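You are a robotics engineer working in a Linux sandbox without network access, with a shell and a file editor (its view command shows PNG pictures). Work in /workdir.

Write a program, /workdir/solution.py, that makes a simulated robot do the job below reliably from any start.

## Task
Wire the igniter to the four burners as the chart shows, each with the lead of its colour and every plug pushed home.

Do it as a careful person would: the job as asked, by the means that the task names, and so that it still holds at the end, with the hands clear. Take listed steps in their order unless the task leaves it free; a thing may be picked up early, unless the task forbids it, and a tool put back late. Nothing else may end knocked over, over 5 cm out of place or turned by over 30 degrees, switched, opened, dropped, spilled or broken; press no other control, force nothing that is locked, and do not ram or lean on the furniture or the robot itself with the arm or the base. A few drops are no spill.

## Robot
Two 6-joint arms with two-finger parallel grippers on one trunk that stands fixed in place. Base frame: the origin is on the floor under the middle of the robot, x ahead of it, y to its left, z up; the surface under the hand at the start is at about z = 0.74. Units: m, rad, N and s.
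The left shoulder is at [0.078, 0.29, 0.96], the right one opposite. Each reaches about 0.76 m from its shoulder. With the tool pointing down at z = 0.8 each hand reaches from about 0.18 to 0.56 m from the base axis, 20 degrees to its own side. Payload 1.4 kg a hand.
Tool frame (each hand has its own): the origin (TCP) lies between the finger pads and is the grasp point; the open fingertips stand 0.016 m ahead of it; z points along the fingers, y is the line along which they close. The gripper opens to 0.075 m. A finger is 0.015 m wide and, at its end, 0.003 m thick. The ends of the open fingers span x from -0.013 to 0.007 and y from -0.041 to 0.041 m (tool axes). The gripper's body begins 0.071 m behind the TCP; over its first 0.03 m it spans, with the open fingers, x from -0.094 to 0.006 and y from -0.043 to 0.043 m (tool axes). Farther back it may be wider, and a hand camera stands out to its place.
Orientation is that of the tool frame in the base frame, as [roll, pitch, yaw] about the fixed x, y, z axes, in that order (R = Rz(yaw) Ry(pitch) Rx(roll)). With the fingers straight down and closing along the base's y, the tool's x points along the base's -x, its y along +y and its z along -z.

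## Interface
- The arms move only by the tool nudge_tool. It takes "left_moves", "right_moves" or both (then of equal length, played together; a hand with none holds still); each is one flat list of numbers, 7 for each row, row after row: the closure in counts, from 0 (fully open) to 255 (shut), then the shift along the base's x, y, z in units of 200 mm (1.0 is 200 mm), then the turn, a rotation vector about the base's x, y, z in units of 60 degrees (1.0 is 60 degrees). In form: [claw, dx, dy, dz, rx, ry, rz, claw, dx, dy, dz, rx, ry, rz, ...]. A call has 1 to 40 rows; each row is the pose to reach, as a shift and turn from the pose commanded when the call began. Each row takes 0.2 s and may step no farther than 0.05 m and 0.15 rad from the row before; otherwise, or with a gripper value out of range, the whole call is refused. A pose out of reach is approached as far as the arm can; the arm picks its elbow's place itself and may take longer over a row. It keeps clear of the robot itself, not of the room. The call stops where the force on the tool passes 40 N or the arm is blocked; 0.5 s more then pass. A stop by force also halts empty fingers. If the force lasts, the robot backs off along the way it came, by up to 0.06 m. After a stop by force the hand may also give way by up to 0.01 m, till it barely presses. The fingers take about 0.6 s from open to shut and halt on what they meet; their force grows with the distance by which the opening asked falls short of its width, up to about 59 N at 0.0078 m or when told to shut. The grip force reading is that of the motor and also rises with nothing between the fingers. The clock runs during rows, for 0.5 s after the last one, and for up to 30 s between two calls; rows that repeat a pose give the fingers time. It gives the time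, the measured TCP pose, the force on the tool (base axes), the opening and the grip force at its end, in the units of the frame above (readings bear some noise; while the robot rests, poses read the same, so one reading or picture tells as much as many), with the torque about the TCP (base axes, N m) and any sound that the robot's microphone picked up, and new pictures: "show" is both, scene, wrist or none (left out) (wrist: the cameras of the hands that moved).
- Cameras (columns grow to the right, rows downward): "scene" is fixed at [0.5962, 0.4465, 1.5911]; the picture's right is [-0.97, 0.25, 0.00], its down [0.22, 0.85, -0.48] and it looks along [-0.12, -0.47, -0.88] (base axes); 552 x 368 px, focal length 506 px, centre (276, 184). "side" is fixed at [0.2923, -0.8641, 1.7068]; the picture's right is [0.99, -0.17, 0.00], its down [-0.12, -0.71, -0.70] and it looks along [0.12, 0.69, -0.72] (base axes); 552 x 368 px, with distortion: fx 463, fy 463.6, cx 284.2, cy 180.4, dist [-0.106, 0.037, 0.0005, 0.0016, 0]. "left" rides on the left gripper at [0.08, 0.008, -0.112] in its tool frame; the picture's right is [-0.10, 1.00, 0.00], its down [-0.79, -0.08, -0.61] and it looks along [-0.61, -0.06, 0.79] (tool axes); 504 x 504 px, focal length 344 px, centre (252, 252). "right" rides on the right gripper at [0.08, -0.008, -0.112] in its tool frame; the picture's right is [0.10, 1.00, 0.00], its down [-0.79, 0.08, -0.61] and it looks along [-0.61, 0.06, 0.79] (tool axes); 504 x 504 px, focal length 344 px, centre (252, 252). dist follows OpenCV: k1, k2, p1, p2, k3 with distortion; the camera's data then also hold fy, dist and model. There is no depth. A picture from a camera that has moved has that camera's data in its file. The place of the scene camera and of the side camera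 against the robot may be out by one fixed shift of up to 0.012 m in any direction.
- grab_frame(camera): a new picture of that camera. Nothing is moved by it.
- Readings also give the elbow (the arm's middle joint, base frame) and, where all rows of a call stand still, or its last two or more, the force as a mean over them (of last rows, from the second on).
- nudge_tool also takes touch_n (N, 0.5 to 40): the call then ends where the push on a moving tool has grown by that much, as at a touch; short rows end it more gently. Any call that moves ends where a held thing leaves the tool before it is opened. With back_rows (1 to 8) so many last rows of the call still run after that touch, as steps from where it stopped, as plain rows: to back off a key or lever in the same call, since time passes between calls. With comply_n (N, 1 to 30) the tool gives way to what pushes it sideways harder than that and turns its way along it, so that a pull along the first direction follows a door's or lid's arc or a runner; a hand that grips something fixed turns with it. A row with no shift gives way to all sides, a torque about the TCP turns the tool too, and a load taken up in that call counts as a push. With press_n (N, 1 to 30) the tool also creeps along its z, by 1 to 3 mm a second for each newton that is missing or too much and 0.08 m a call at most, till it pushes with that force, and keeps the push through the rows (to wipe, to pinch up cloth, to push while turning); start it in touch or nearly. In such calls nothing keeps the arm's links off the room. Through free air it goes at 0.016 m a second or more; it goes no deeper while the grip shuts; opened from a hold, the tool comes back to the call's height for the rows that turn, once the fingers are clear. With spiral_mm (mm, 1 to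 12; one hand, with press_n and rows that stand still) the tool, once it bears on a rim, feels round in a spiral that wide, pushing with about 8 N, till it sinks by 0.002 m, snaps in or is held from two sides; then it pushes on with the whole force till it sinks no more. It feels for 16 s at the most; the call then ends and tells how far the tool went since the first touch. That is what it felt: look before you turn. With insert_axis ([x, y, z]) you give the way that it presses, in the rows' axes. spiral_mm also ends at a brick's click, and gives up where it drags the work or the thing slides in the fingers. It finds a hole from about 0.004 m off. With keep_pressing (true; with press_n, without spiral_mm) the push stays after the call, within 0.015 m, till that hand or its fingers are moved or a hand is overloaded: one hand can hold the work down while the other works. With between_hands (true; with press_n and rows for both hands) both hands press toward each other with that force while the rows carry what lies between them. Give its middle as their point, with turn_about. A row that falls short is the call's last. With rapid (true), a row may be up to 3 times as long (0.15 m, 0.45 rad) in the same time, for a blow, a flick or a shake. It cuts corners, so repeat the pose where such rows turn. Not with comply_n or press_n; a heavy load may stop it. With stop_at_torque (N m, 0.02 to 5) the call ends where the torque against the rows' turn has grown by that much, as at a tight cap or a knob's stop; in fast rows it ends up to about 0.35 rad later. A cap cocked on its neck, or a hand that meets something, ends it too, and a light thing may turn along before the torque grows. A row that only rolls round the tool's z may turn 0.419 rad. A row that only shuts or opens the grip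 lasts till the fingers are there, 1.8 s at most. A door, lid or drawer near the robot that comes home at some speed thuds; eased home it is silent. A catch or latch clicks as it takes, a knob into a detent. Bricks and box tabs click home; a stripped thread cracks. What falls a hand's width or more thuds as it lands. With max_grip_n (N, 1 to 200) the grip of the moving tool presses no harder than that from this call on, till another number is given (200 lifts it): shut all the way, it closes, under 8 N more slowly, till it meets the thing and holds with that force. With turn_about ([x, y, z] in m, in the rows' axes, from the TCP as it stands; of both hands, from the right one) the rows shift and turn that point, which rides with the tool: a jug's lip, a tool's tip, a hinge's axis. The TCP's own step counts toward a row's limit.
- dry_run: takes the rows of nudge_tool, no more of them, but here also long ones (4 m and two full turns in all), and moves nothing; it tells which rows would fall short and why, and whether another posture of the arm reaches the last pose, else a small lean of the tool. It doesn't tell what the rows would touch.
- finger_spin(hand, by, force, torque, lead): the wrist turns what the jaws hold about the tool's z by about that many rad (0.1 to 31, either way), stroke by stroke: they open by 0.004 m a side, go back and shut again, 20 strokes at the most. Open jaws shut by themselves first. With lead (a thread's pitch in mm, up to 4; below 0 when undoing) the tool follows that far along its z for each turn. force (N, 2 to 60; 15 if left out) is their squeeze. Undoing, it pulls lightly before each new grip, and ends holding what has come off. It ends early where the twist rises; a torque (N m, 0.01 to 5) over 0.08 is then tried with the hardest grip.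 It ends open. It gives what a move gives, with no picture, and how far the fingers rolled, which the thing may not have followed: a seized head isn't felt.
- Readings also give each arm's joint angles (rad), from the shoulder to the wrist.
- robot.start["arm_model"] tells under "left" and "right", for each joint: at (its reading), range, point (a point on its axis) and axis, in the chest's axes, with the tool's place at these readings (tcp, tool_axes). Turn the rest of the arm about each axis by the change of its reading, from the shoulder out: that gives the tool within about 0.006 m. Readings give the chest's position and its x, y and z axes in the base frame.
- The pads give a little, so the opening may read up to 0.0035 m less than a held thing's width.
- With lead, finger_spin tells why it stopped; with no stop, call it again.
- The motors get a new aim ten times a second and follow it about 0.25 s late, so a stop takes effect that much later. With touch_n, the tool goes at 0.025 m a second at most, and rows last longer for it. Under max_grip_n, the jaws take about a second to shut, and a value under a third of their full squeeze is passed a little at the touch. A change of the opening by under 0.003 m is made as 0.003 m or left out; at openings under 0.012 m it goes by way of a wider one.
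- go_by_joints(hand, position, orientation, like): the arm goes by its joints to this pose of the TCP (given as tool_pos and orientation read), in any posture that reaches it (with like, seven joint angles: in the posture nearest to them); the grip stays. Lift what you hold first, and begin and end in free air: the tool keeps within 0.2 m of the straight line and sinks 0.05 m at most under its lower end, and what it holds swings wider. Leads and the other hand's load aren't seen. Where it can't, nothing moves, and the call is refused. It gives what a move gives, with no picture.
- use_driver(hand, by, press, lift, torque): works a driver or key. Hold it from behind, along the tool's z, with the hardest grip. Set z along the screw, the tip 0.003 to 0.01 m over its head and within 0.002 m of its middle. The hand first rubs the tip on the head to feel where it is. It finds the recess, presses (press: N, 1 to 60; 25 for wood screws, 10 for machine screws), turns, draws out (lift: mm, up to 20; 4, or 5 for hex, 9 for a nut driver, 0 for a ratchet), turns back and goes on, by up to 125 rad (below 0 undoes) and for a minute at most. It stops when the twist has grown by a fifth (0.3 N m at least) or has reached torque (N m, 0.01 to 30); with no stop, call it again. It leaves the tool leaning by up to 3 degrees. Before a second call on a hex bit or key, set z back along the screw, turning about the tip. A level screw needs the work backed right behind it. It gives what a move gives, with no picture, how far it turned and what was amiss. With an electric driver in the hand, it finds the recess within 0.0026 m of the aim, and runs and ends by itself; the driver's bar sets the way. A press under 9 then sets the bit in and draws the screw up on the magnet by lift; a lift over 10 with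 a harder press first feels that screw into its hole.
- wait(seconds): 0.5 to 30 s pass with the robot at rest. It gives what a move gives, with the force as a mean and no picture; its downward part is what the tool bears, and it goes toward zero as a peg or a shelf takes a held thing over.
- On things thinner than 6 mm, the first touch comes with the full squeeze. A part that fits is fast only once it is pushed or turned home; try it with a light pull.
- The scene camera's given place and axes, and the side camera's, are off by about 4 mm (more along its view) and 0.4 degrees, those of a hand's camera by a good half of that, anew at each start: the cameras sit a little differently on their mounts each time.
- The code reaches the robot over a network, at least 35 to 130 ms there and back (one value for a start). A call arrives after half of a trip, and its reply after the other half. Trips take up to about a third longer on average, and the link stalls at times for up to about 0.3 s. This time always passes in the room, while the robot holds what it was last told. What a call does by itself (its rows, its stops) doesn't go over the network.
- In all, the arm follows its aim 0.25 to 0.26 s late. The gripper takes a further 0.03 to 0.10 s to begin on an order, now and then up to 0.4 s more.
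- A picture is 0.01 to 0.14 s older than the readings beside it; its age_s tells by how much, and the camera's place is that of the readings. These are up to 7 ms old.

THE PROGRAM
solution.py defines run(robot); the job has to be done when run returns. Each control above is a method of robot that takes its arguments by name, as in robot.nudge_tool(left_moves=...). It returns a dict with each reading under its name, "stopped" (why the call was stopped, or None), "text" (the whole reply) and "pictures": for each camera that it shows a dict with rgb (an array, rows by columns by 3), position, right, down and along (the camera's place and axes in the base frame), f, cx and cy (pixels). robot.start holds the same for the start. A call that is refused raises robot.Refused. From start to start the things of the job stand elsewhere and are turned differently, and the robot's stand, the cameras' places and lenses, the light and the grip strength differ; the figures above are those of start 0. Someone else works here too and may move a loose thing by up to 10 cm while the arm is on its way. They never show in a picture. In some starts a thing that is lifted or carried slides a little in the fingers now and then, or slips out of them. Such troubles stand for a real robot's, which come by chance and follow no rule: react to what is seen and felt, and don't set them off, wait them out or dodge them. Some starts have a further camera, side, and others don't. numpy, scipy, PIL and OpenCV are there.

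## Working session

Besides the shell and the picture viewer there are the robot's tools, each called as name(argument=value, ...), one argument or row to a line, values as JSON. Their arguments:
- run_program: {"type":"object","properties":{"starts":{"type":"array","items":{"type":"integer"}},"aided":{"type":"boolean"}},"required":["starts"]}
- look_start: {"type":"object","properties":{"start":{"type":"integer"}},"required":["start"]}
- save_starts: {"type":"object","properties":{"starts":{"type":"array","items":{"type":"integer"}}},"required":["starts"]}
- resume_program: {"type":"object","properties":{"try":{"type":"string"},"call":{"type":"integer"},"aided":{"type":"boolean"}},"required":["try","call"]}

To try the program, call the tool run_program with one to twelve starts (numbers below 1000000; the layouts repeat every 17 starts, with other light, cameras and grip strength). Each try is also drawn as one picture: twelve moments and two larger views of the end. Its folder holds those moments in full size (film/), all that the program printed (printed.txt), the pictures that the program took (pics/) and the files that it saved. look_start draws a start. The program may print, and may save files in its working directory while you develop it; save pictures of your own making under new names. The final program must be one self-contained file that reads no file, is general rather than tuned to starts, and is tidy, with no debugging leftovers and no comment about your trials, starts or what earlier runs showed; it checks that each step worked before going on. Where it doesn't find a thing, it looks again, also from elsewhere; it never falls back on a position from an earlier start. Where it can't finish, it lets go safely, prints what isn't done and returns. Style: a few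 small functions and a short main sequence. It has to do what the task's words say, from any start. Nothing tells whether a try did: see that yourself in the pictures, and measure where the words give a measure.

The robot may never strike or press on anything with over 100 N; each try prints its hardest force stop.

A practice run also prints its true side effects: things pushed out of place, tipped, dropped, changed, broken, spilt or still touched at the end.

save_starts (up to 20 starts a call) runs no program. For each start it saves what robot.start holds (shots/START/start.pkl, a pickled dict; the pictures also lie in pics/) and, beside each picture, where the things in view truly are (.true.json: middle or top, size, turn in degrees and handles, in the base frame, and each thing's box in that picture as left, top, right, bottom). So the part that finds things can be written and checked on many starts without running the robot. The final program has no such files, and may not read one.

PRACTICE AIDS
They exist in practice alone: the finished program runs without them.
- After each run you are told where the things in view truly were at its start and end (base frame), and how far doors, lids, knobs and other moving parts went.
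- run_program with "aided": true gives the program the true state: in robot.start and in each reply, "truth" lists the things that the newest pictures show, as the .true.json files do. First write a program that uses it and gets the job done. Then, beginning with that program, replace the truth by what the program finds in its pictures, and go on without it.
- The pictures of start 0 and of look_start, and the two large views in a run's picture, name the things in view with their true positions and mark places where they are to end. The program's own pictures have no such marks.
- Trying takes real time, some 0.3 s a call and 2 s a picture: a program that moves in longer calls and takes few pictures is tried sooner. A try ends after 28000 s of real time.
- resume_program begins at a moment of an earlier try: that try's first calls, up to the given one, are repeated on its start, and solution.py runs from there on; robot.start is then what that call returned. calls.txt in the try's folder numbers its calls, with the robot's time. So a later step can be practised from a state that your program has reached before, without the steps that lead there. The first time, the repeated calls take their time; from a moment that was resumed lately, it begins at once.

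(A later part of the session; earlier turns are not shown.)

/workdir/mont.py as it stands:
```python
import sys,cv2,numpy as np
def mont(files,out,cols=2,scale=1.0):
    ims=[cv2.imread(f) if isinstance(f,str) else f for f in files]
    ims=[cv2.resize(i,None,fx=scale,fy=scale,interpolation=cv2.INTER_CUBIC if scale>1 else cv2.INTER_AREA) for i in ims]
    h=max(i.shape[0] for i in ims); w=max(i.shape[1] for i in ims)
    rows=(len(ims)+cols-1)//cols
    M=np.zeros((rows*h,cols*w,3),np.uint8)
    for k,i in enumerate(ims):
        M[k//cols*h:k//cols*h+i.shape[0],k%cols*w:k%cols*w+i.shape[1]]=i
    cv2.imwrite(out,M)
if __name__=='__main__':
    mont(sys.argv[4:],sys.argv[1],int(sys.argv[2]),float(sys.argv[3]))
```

View /workdir/v/a.png

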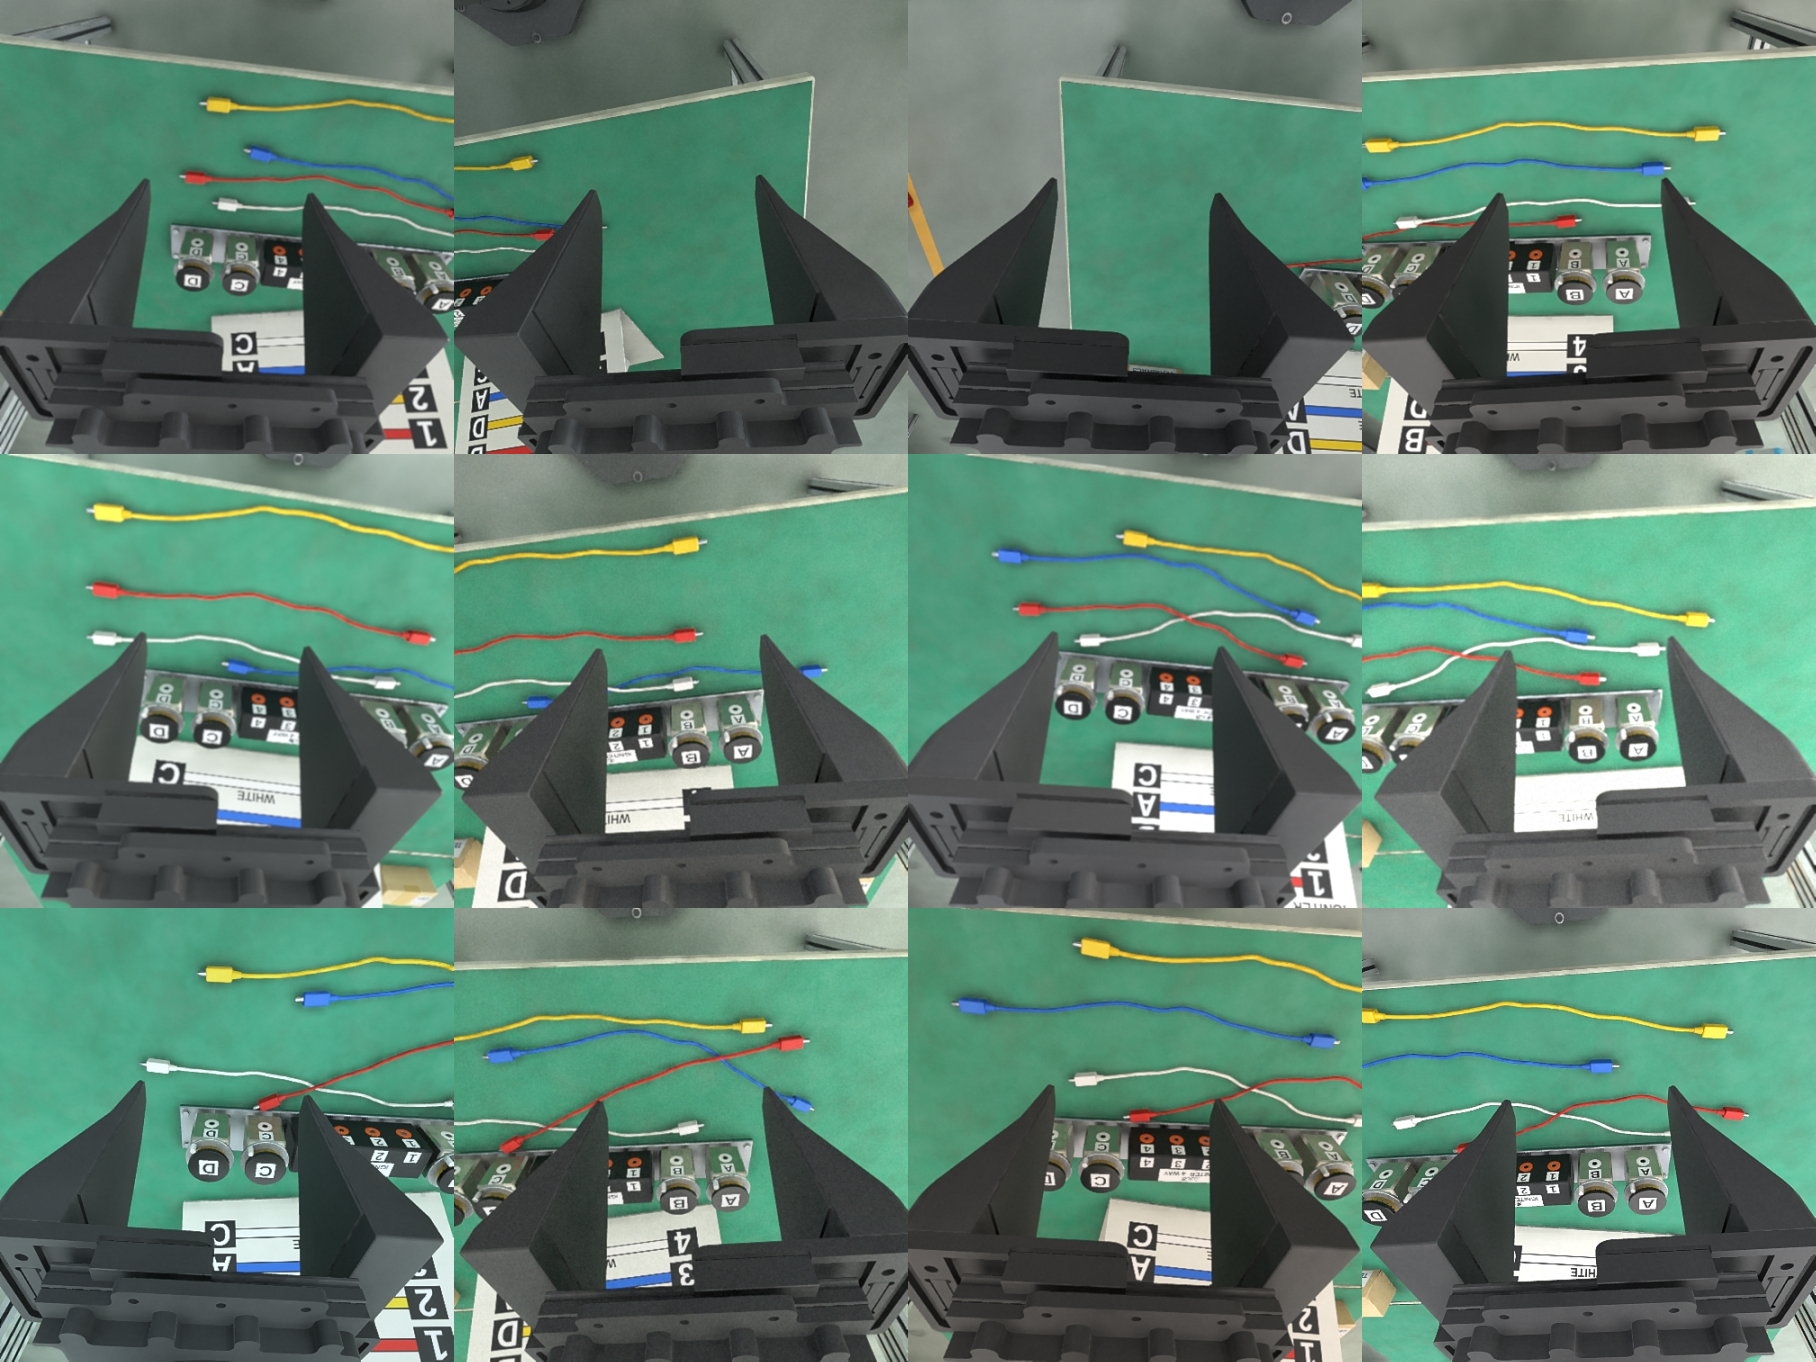

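View /workdir/v/b.png

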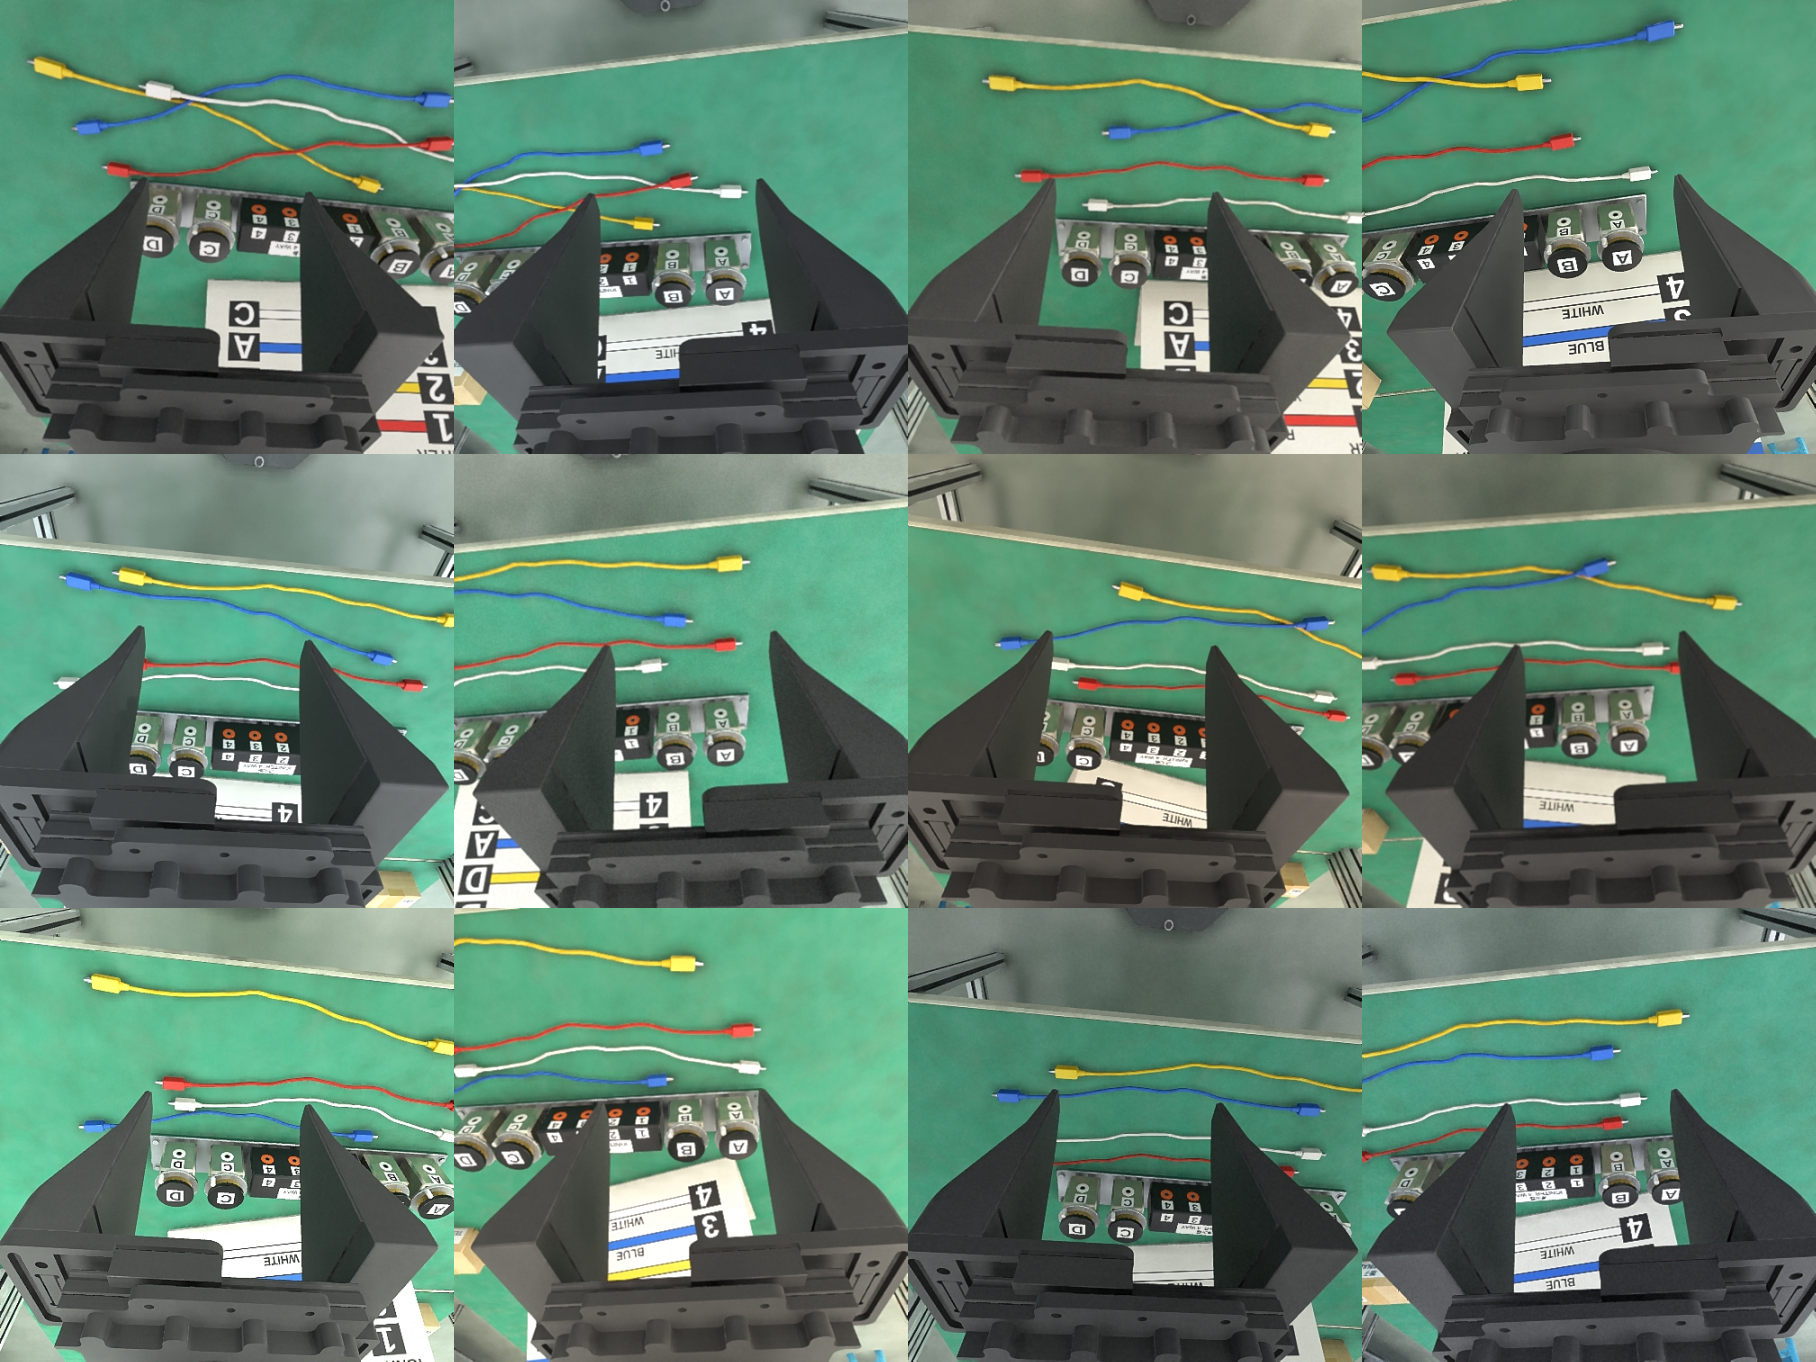

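View /workdir/v/c.png

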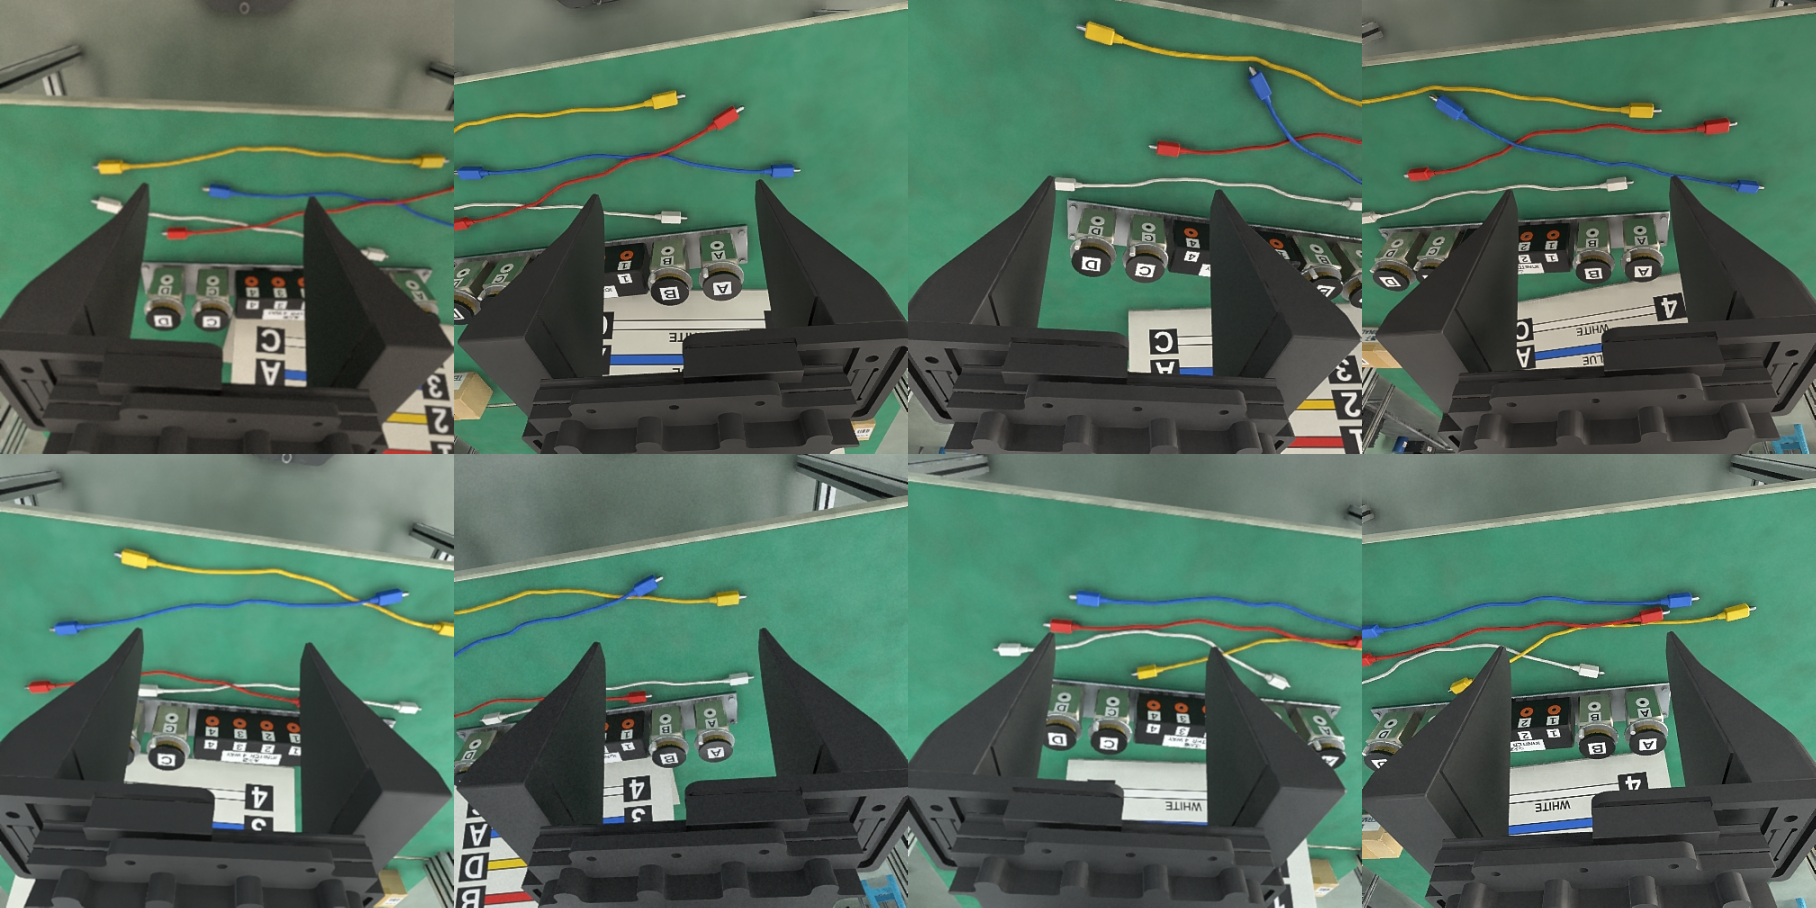

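```bash
cd /workdir; cat > solution.py <<'E'
import numpy as np, pickle, os, time
from scipy.spatial.transform import Rotation as Rot
LOG=[]
def pose(r,h): return np.array(r[h+'_tool_pos']), Rot.from_euler('xyz',r[h+'_orientation']).as_matrix()
DOWN=np.diag([-1.,1,-1])
def run(robot):
    print(os.getcwd(), os.listdir('.'), os.path.exists('/workdir/mont.py'))
    print([m for m in dir(robot) if not m.startswith('_')])
    cmd={h:pose(robot.start,h) for h in('left','right')}
    def go(h,p,R,claw=0,show=None,hold=0,**k):
        p=np.array(p,float)
        d=p-cmd[h][0]; w=Rot.from_matrix(R@cmd[h][1].T).as_rotvec()
        n=int(max(1,np.ceil(max(np.linalg.norm(d)/.03,np.linalg.norm(w)/.13))))
        rows=[]
        for i in list(range(1,n+1))+[n]*hold:
            rows+=[claw]+list(d*i/n/.2)+list(w*i/n/(np.pi/3))
        if show:k['show']=show
        t0=time.time()
        r=robot.nudge_tool(**{h+'_moves':[float(x) for x in rows]},**k)
        cmd[h]=(p,R)
        P,Q=pose(r,h)
        print(h,'t',r['t'],'cmd',p.round(4),'err mm',((P-p)*1000).round(1),'deg',np.degrees(Rot.from_matrix(Q@R.T).as_rotvec()).round(2),'F',r[h+'_wrist_force'],r[h+'_gripper_width'],r['stopped'],'%.1f'%(time.time()-t0))
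        LOG.append((h,p,R,claw,r))
        return r
    Rz=lambda a:Rot.from_euler('z',a,degrees=True).as_matrix()
    Ry=lambda a:Rot.from_euler('y',a,degrees=True).as_matrix()
    r=go('right',[.3,-.3,.98],DOWN); print(r['text'])
    go('left',[.40,.12,.90],DOWN,show='both')
    go('left',[.44,.05,.82],DOWN,show='both')
    go('left',[.44,.05,.80],DOWN,claw=210,show='both',hold=3)
    for d in [(1,0,0)]*6+[(-1,0,0)]*8+[(0,1,0)]*8+[(0,-1,0)]*10+[(0,0,1)]*8+[(0,0,-1)]*8:
        go('left',cmd['left'][0]+np.array(d)*.002,DOWN,claw=210)
    go('left',[.44,.15,.80],DOWN,claw=210,show='wrist')
    go('left',[.44,.15,.80],DOWN,claw=0,show='wrist',hold=3)
    go('left',[.44,.02,.80],DOWN,claw=0,show='wrist')
    go('left',[.44,-.1,.80],DOWN,claw=0,show='wrist')
    go('left',[.35,.0,.85],Ry(-25)@DOWN,claw=0,show='wrist')
    go('left',[.35,.05,.98],Ry(-45)@DOWN,claw=0,show='wrist')
    go('left',[.35,.1,.95],DOWN,claw=0,show='wrist')
    go('right',[.33,-.15,.95],Rz(70)@Ry(-35)@DOWN,claw=0,show='both')
    print(robot.dry_run(left_moves=[0,0,-1.,0,0,0,1.5])['text'])
    pickle.dump(LOG,open('log.pkl','wb'))
E
```

```text
(no output)
```

run_program(
  starts=[0],
)

```text
start 0: the program ran to its end; ended at 58 s after 61 calls; force stops 0; side effects: none; picture: runs/002_start0/film.png
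truly, at the start (base frame, m): red ignition lead middle [0.377, 0.01, 0.743]; red lead plug middle [0.379, 0.207, 0.746], turned 2.0 degrees; red lead plug middle [0.391, -0.186, 0.746], turned -178.0 degrees; yellow ignition lead middle [0.337, -0.075, 0.743]; yellow lead plug middle [0.296, 0.117, 0.746], turned 13.0 degrees; yellow lead plug middle [0.393, -0.264, 0.746], turned -166.0 degrees; blue ignition lead middle [0.322, 0.09, 0.744]; blue lead plug middle [0.333, 0.287, 0.746], turned -2.0 degrees; blue lead plug middle [0.292, -0.103, 0.747], turned 156.0 degrees; white ignition lead middle [0.431, 0.039, 0.743]; white lead plug middle [0.45, 0.235, 0.746], turned -3.0 degrees; white lead plug middle [0.428, -0.158, 0.746], turned 177.0 degrees
truly, at the end (base frame, m): red ignition lead middle [0.377, 0.01, 0.743]; red lead plug middle [0.379, 0.207, 0.746], turned 2.0 degrees; red lead plug middle [0.391, -0.186, 0.746], turned -178.0 degrees; yellow ignition lead middle [0.337, -0.075, 0.743]; yellow lead plug middle [0.296, 0.117, 0.746], turned 13.0 degrees; yellow lead plug middle [0.393, -0.264, 0.746], turned -166.0 degrees; blue ignition lead middle [0.322, 0.09, 0.744]; blue lead plug middle [0.333, 0.287, 0.746], turned -2.0 degrees; blue lead plug middle [0.292, -0.103, 0.747], turned 156.0 degrees; white ignition lead middle [0.431, 0.039, 0.743]; white lead plug middle [0.45, 0.235, 0.746], turned -3.0 degrees; white lead plug middle [0.428, -0.158, 0.746], turned 177.0 degrees; wiring chart middle [0.745, 0.008, 0.873], turned -79.0 degrees
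 cmd [0.436 0.046 0.81 ] err mm [ 0.4  0.5 -1.9] deg [-0.09 -0.11  0.03] F [1.2, -0.4, 0.7] 0.0135 None 0.8
left t 36.0 cmd [0.436 0.046 0.812] err mm [ 0.2  1.7 -3.3] deg [-0.03  0.11  0.09] F [4.1, -2.8, -0.5] 0.0135 None 0.8
left t 36.8 cmd [0.436 0.046 0.814] err mm [-1.7  1.9 -4.8] deg [ 0.21  0.52 -0.03] F [-0.9, 0.1, -1.0] 0.0135 None 0.8
left t 37.5 cmd [0.436 0.046 0.816] err mm [-0.8  1.7 -4. ] deg [ 0.21  0.4  -0.03] F [-3.7, 0.9, -0.6] 0.0135 None 0.9
left t 38.3 cmd [0.436 0.046 0.814] err mm [-0.2  1.3 -2. ] deg [ 0.09  0.23 -0.02] F [0.2, -0.3, 0.4] 0.0135 None 0.8
left t 39.1 cmd [0.436 0.046 0.812] err mm [ 0.   1.6 -0.4] deg [ 0.09  0.29 -0.02] F [-3.1, 2.5, 0.3] 0.0135 None 1.0
left t 39.9 cmd [0.436 0.046 0.81 ] err mm [0.1 1.1 0.3] deg [-0.02  0.11 -0.02] F [1.2, 0.1, -1.1] 0.0135 None 1.5
left t 40.6 cmd [0.436 0.046 0.808] err mm [0.4 0.6 2.2] deg [-0.09 -0.    0.03] F [1.9, -0.5, 0.0] 0.0135 None 0.8
left t 41.4 cmd [0.436 0.046 0.806] err mm [0.6 0.1 2. ] deg [-0.15 -0.17  0.02] F [0.6, -0.3, 0.9] 0.0135 None 1.1
left t 42.2 cmd [0.436 0.046 0.804] err mm [-0.3  0.3  1.2] deg [-0.15 -0.17  0.02] F [2.0, -1.1, 0.6] 0.0135 None 0.9
left t 43.0 cmd [0.436 0.046 0.802] err mm [-0.1  2.   2.1] deg [0.03 0.   0.09] F [-4.6, 3.6, 0.0] 0.0135 None 0.9
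left t 43.8 cmd [0.436 0.046 0.8  ] err mm [0.4 0.4 2.5] deg [-0.09 -0.11 -0.03] F [-0.8, 0.7, 0.9] 0.0135 None 0.9
left t 45.2 cmd [0.44 0.15 0.8 ] err mm [-3.5 -5.  -0.6] deg [-1.01  0.92 -0.02] F [2.3, -1.7, 0.5] 0.0135 None 2.7
left t 47.0 cmd [0.44 0.15 0.8 ] err mm [-9.4  8.5  2.3] deg [1.22 2.53 0.75] F [0.3, 2.1, 1.9] 0.0749 None 3.4
left t 48.5 cmd [0.44 0.02 0.8 ] err mm [0.1 1.6 0.4] deg [ 0.21 -0.4  -0.09] F [-5.4, 3.1, -0.4] 0.075 None 3.4
left t 49.7 cmd [ 0.44 -0.1   0.8 ] err mm [ 0.1 81.7 -0.6] deg [ 0.21 -0.17 -0.09] F [-1.8, 1.0, 1.2] 0.075 None 2.8
left t 51.4 cmd [0.35 0.   0.85] err mm [-0.4 83.1 -0.3] deg [-0.19  0.36  0.41] F [1.0, -0.9, -1.0] 0.075 None 4.0
left t 53.0 cmd [0.35 0.05 0.98] err mm [ 0.7 78.4 -0.9] deg [-0.43  0.02 -0.22] F [0.1, -0.1, -0.4] 0.075 None 3.6
left t 55.1 cmd [0.35 0.1  0.95] err mm [-1.3 82.  -0.4] deg [ 0.09 -0.29  0.09] F [-0.5, -0.2, 0.2] 0.075 None 3.4
right t 57.9 cmd [ 0.33 -0.15  0.95] err mm [ 2.1 -0.6 -0.3] deg [-0.05 -0.16 -0.58] F [-0.9, -0.3, -0.1] 0.075 None 5.3
left hand would fall short: row 1 (row 1: joint 6 at its end (1 is at the shoulder); short by 0.027 m and 0.209 rad; no clear posture reaches the last pose from here)
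```

```bash
cd /workdir; ls runs runs/002_start0 runs/002_start0/pics | tr '\n' ' '; head -70 runs/002_start0/printed.txt | cut -c1-400; head -5 runs/002_start0/calls.txt
```

```text
runs: 002_start0  runs/002_start0: calls.txt film film.png log.pkl pics printed.txt solution.py  runs/002_start0/pics: 000_left.json 000_left.png 000_right.json 000_right.png 000_scene.json 000_scene.png 000_side.json 000_side.png 002_left.json 002_left.png 002_scene.json 002_scene.png 003_left.json 003_left.png 003_scene.json 003_scene.png 004_left.json 004_left.png 004_scene.json 004_scene.png 059_left.json 059_left.png 061_left.json 061_left.png 062_left.json 062_left.png 063_left.json 063_left.png 064_left.json 064_left.png 066_left.json 066_left.png 067_left.json 067_left.png 068_right.json 068_right.png 068_scene.json 068_scene.png /workdir/runs/002_start0 ['.link', 'solution.py', 'printed.txt', 'pics'] True
['Refused', 'start']
right t 1.9 cmd [ 0.3  -0.3   0.98] err mm [-0.5 -2.4  0.8] deg [-0.43  0.4  -0.32] F [1.3, -0.5, 1.1] 0.075 None 2.1
t: 1.9
left_tool_pos: [0.3021, 0.1438, 0.9883]
left_orientation: [3.14, 0.002, 3.138]
left_wrist_force: [-1.2, -0.8, 0.4]
left_torque: [-0.03, 0.0, 0.0]
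left_gripper_width: 0.075
left_finger_force: 0.1
left_joint angles: [0.503, 0.204, 0.0, 1.566, 1.37, 1.574, 0.499]
left_elbow: [0.1249, 0.2649, 1.2179]
right_tool_pos: [0.2995, -0.3024, 0.9808]
right_orientation: [-3.134, -0.007, 3.136]
right_wrist_force: [1.3, -0.5, 1.1]
right_torque: [-0.01, 0.0, -0.04]
right_gripper_width: 0.075
right_finger_force: 0.0
right_joint angles: [-0.005, 0.049, 0.0, 1.773, 1.325, 1.578, 0.0]
right_elbow: [0.0931, -0.3, 1.2239]
right joints allow a turn about the tool's z of: [2.094, -2.094]
chest position: [-0.0001, 0.0, 0.9602]
chest axes: [[1.0, 0.0, 0.0], [0.0, 1.0, 0.0], [0.0, 0.0, 1.0]]
left t 3.4 cmd [0.4  0.12 0.9 ] err mm [-2.4 -0.4 -0.8] deg [ 0.21 -0.11 -0.09] F [-3.8, 0.9, -0.9] 0.075 None 3.7
left t 4.8 cmd [0.44 0.05 0.82] err mm [-1.3 -0.1 -0.8] deg [-0.09 -0.4  -0.32] F [-4.3, 3.0, 0.1] 0.075 None 3.5
left t 6.2 cmd [0.44 0.05 0.8 ] err mm [1.  0.5 1.6] deg [-0.09 -0.4   0.03] F [0.3, -0.1, -0.3] 0.0135 None 3.5
left t 7.1 cmd [0.442 0.05  0.8  ] err mm [-0.7  0.7 -0.3] deg [-0.02 -0.29 -0.03] F [-3.7, 1.8, 0.9] 0.0135 None 0.9
left t 7.8 cmd [0.444 0.05  0.8  ] err mm [-0.8 -0.5  0.3] deg [-0.09 -0.29 -0.03] F [-4.0, 2.9, -0.8] 0.0135 None 0.9
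left t 8.6 cmd [0.446 0.05  0.8  ] err mm [-0.4 -0.1  0.2] deg [-0.09 -0.4   0.09] F [-1.4, 1.1, 0.0] 0.0135 None 1.0
left t 9.4 cmd [0.448 0.05  0.8  ] err mm [-0.5 -0.7  1.3] deg [-0.09 -0.4   0.09] F [-3.4, 2.2, 0.0] 0.0135 None 1.1
left t 10.2 cmd [0.45 0.05 0.8 ] err mm [-0.4 -0.5  1.9] deg [-0.09 -0.4   0.09] F [-1.6, 1.2, -0.5] 0.0135 None 1.0
left t 11.0 cmd [0.452 0.05  0.8  ] err mm [-2.  -0.4  2. ] deg [0.09 0.11 0.09] F [-2.5, 1.7, -1.0] 0.0135 None 1.0
left t 11.8 cmd [0.45 0.05 0.8 ] err mm [ 0.2 -1.2  2.8] deg [ 0.09 -0.11  0.09] F [1.6, -0.8, 1.3] 0.0135 None 1.0
left t 12.5 cmd [0.448 0.05  0.8  ] err mm [-0.4 -0.5  0.7] deg [ 0.09  0.11 -0.02] F [4.2, -2.4, -0.1] 0.0135 None 1.4
left t 13.3 cmd [0.446 0.05  0.8  ] err mm [-1.7  1.  -2.1] deg [0.26 0.52 0.03] F [1.7, -1.3, -0.2] 0.0135 None 1.0
left t 14.1 cmd [0.444 0.05  0.8  ] err mm [-1.4  0.2 -3.3] deg [ 0.21  0.4  -0.09] F [3.9, -2.4, 2.5] 0.0135 None 1.0
left t 14.9 cmd [0.442 0.05  0.8  ] err mm [-0.7  1.5 -3.3] deg [ 0.26  0.52 -0.09] F [1.9, -0.7, -0.4] 0.0135 None 1.0
left t 15.7 cmd [0.44 0.05 0.8 ] err mm [-0.4  1.9 -3.5] deg [ 0.26  0.52 -0.09] F [2.1, -0.6, 0.2] 0.0135 None 1.1
left t 16.4 cmd [0.438 0.05  0.8  ] err mm [-0.8  2.5 -3.4] deg [ 0.26  0.52 -0.09] F [2.5, -1.5, -0.8] 0.0135 None 1.0
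left t 17.2 cmd [0.436 0.05  0.8  ] err mm [-0.5  2.  -2.8] deg [ 0.26  0.52 -0.09] F [1.3, -1.3, 0.0] 0.0135 None 0.9
left t 18.0 cmd [0.436 0.052 0.8  ] err mm [-1.7  1.  -2.9] deg [ 0.26  0.52 -0.09] F [1.6, -0.8, 0.7] 0.0135 None 1.3
left t 18.8 cmd [0.436 0.054 0.8  ] err mm [-1.2  0.4 -2.9] deg [0.26 0.52 0.03] F [2.6, -1.8, -0.7] 0.0135 None 1.2
left t 19.6 cmd [0.436 0.056 0.8  ] err mm [-1.6 -0.1 -2.9] deg [0.26 0.52 0.09] F [3.3, -1.7, 0.2] 0.0135 None 0.9
left t 20.4 cmd [0.436 0.058 0.8  ] err mm [-1.2 -0.3 -3.8] deg [0.21 0.4  0.09] F [2.5, -2.1, -0.9] 0.0135 None 0.9
left t 21.1 cmd [0.436 0.06  0.8  ] err mm [-1.4 -0.3 -3. ] deg [0.21 0.4  0.09] F [1.1, -0.9, -0.1] 0.0135 None 1.0
left t 21.9 cmd [0.436 0.062 0.8  ] err mm [-1.4  0.6 -3. ] deg [0.32 0.52 0.2 ] F [1.0, -1.0, -0.1] 0.0135 None 1.0
left t 22.7 cmd [0.436 0.064 0.8  ] err mm [-2.9 -0.1 -2.9] deg [0.32 0.63 0.2 ] F [-0.9, 0.7, 0.0] 0.0135 None 1.1
left t 23.5 cmd [0.436 0.066 0.8  ] err mm [-2.   0.2 -2.7] deg [0.32 0.52 0.2 ] F [1.8, -2.2, -0.3] 0.0135 None 1.4
left t 24.2 cmd [0.436 0.064 0.8  ] err mm [-3.1  0.9 -3. ] deg [0.32 0.52 0.09] F [-0.4, 0.0, 0.7] 0.0135 None 1.1
left t 25.0 cmd [0.436 0.062 0.8  ] err mm [0.8 0.3 0.8] deg [-0.09 -0.17 -0.03] F [-0.8, 0.3, -0.4] 0.0135 None 1.0
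left t 25.8 cmd [0.436 0.06  0.8  ] err mm [1.6 0.3 2.3] deg [-0.21 -0.29 -0.03] F [-1.4, 0.7, 0.0] 0.0135 None 0.9
left t 26.6 cmd [0.436 0.058 0.8  ] err mm [ 2.3 -0.1  2.2] deg [-0.21 -0.29 -0.03] F [-2.8, 1.0, -0.5] 0.0135 None 0.9
left t 27.4 cmd [0.436 0.056 0.8  ] err mm [1.3 0.3 2.2] deg [-0.21 -0.4  -0.09] F [-1.0, 1.0, -0.7] 0.0135 None 1.0
left t 28.2 cmd [0.436 0.054 0.8  ] err mm [1.3 0.5 1.9] deg [-0.21 -0.29 -0.09] F [-2.0, 0.3, 1.4] 0.0135 None 1.0
left t 28.9 cmd [0.436 0.052 0.8  ] err mm [1.3 1.7 1.5] deg [-0.21 -0.4  -0.15] F [-1.2, 1.4, -0.2] 0.0135 None 1.4
left t 29.7 cmd [0.436 0.05  0.8  ] err mm [1.2 2.1 0.8] deg [-0.21 -0.4  -0.15] F [-1.6, 0.1, 1.1] 0.0135 None 1.1
left t 30.5 cmd [0.436 0.048 0.8  ] err mm [1.4 1.7 1.6] deg [-0.21 -0.29 -0.09] F [-1.5, 2.5, 0.0] 0.0135 None 1.0
left t 31.3 cmd [0.436 0.046 0.8  ] err mm [1.2 1.8 1.4] deg [-0.21 -0.29 -0.09] F [-1.4, 1.0, -0.5] 0.0135 None 1.0
left t 32.1 cmd [0.436 0.046 0.802] err mm [1.9 1.  0.6] deg [-0.32 -0.4  -0.09] F [1.5, -0.6, -0.3] 0.0135 None 0.8
left t 32.9 cmd [0.436 0.046 0.804] err mm [ 0.2  0.7 -1.2] deg [-0.09 -0.23 -0.09] F [-1.3, 0.1, 1.2] 0.0135 None 0.8
left t 33.6 cmd [0.436 0.046 0.806] err mm [-0.3  1.3 -1.9] deg [-0.03 -0.    0.03] F [-2.2, 1.4, 0.3] 0.0135 None 1.0
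left t 34.4 cmd [0.436 0.046 0.808] err mm [ 0.8  0.4 -0.4] deg [-0.09 -0.11  0.03] F [-1.0, 0.7, -0.3] 0.0135 None 1.4
left t 35.2 cmd [0.436 0.046 0.81 ] err mm [ 0.4  0.5 -1.9] deg [-0.09 -0.11  0.03] F [1.2, -0.4, 0.7] 0.0135 None 0.8
left t 36.0 cmd [0.436 0.046 0.812] err mm [ 0.2  1.7 -3.3] deg [-0.03  0.11  0.09] F [4.1, -2.8, -0.5] 0.0135 None 0.8
left t 36.8 cmd [0.436 0.046 0.814] err mm [-1.7  1.9 -4.8] deg [ 0.21  0.52 -0.03] F [-0.9, 0.1, -1.0] 0.0135 None 0.8
left t 37.5 cmd [0.436 0.046 0.816] err mm [-0.8  1.7 -4. ] deg [ 0.21  0.4  -0.03] F [-3.7, 0.9, -0.6] 0.0135 None 0.9
left t 38.3 cmd [0.436 0.046 0.814] err mm [-0.2  1.3 -2. ] deg [ 0.09  0.23 -0.02] F [0.2, -0.3, 0.4] 0.0135 None 0.8
left t 39.1 cmd [0.436 0.046 0.812] err mm [ 0.   1.6 -0.4] deg [ 0.09  0.29 -0.02] F [-3.1, 2.5, 0.3] 0.0135 None 1.0
left t 39.9 cmd [0.436 0.046 0.81 ] err mm [0.1 1.1 0.3] deg [-0.02  0.11 -0.02] F [1.2, 0.1, -1.1] 0.0135 None 1.5
left t 40.6 cmd [0.436 0.046 0.808] err mm [0.4 0.6 2.2] deg [-0.09 -0.    0.03] F [1.9, -0.5, 0.0] 0.0135 None 0.8
1 1.9 s nudge_tool
2 3.4 s nudge_tool
3 4.8 s nudge_tool
4 6.2 s nudge_tool
5 7.1 s nudge_tool
```

```bash
cd /workdir; P=runs/002_start0/pics; python3 mont.py v/a.png 3 1.2 $P/{002,003,004,059,061,062}_left.png;python3 mont.py v/b.png 3 1.2 $P/{064,066}_left.png $P/068_right.png $P/{003,004,068}_scene.png; python3 -c "
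import pickle
L=pickle.load(open('runs/002_start0/log.pkl','rb'))
for l in L[-9:]: print([x for x in l[4]['text'].split('\n') if not x.startswith(('right_','chest','left_t','left_o','left_g','left_f','left_e'))])
print(L[-1][4].keys())
"
```

```text
['t: 43.8', 'left_wrist_force: [-0.8, 0.7, 0.9]', 'left_joint angles: [0.543, 1.016, 0.0, 1.019, 1.103, 1.571, 0.543]', "left joints allow a turn about the tool's z of: [2.618, -1.396]"]
['t: 45.2', 'left_wrist_force: [2.3, -1.7, 0.5]', 'left_joint angles: [0.346, 0.843, 0.0, 1.361, 0.946, 1.55, 0.344]', "left joints allow a turn about the tool's z of: [2.443, -1.745]"]
['t: 47.0', 'left_wrist_force: [0.3, 2.1, 1.9]', 'left_mean force: [-0.6, 1.26, 2.38]', 'left_joint angles: [0.33, 0.84, 0.0, 1.361, 0.99, 1.576, 0.342]', "left joints allow a turn about the tool's z of: [2.443, -1.745]"]
['t: 48.5', 'left_wrist_force: [-5.4, 3.1, -0.4]', 'left_joint angles: [0.583, 1.114, 0.0, 0.838, 1.187, 1.578, 0.581]', "left joints allow a turn about the tool's z of: [2.618, -1.396]"]
['t: 49.7', 'left_wrist_force: [-1.8, 1.0, 1.2]', 'left_joint angles: [0.646, 1.393, 0.0, 0.288, 1.461, 1.576, 0.644]', 'left hand out of reach, approached as far as the arm can: row 2 (row 2: joint 4 at its end (1 is at the shoulder); short by 0.008 m and 0.0 rad)', "left joints allow a turn about the tool's z of: [0.0, 0.0]"]
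['t: 51.4', 'left_wrist_force: [1.0, -0.9, -1.0]', 'left_joint angles: [0.695, 0.284, 0.0, 2.04, 0.476, 1.841, 0.654]', "left joints allow a turn about the tool's z of: [2.793, -1.396]"]
['t: 53.0', 'left_wrist_force: [0.1, -0.1, -0.4]', 'left_joint angles: [0.695, -0.188, 0.0, 2.131, 0.539, 2.035, 0.534]', "left joints allow a turn about the tool's z of: [2.793, -1.571]"]
['t: 55.1', 'left_wrist_force: [-0.5, -0.2, 0.2]', 'left_joint angles: [0.342, 0.311, 0.0, 1.585, 1.243, 1.573, 0.344]', "left joints allow a turn about the tool's z of: [2.443, -1.745]"]
['t: 57.9', 'left_wrist_force: [-0.5, 0.9, -0.5]', 'left_joint angles: [0.342, 0.312, 0.0, 1.581, 1.241, 1.573, 0.344]', "right joints allow a turn about the tool's z of: [2.967, -1.222]"]
dict_keys(['stopped', 'text', 't', 'left_tool_pos', 'left_orientation', 'left_wrist_force', 'left_torque', 'left_gripper_width', 'left_finger_force', 'left_joint angles', 'left_elbow', 'right_tool_pos', 'right_orientation', 'right_wrist_force', 'right_torque', 'right_gripper_width', 'right_finger_force', 'right_joint angles', 'right_elbow', "right joints allow a turn about the tool's z of", 'chest position', 'chest axes', 'pictures'])
```

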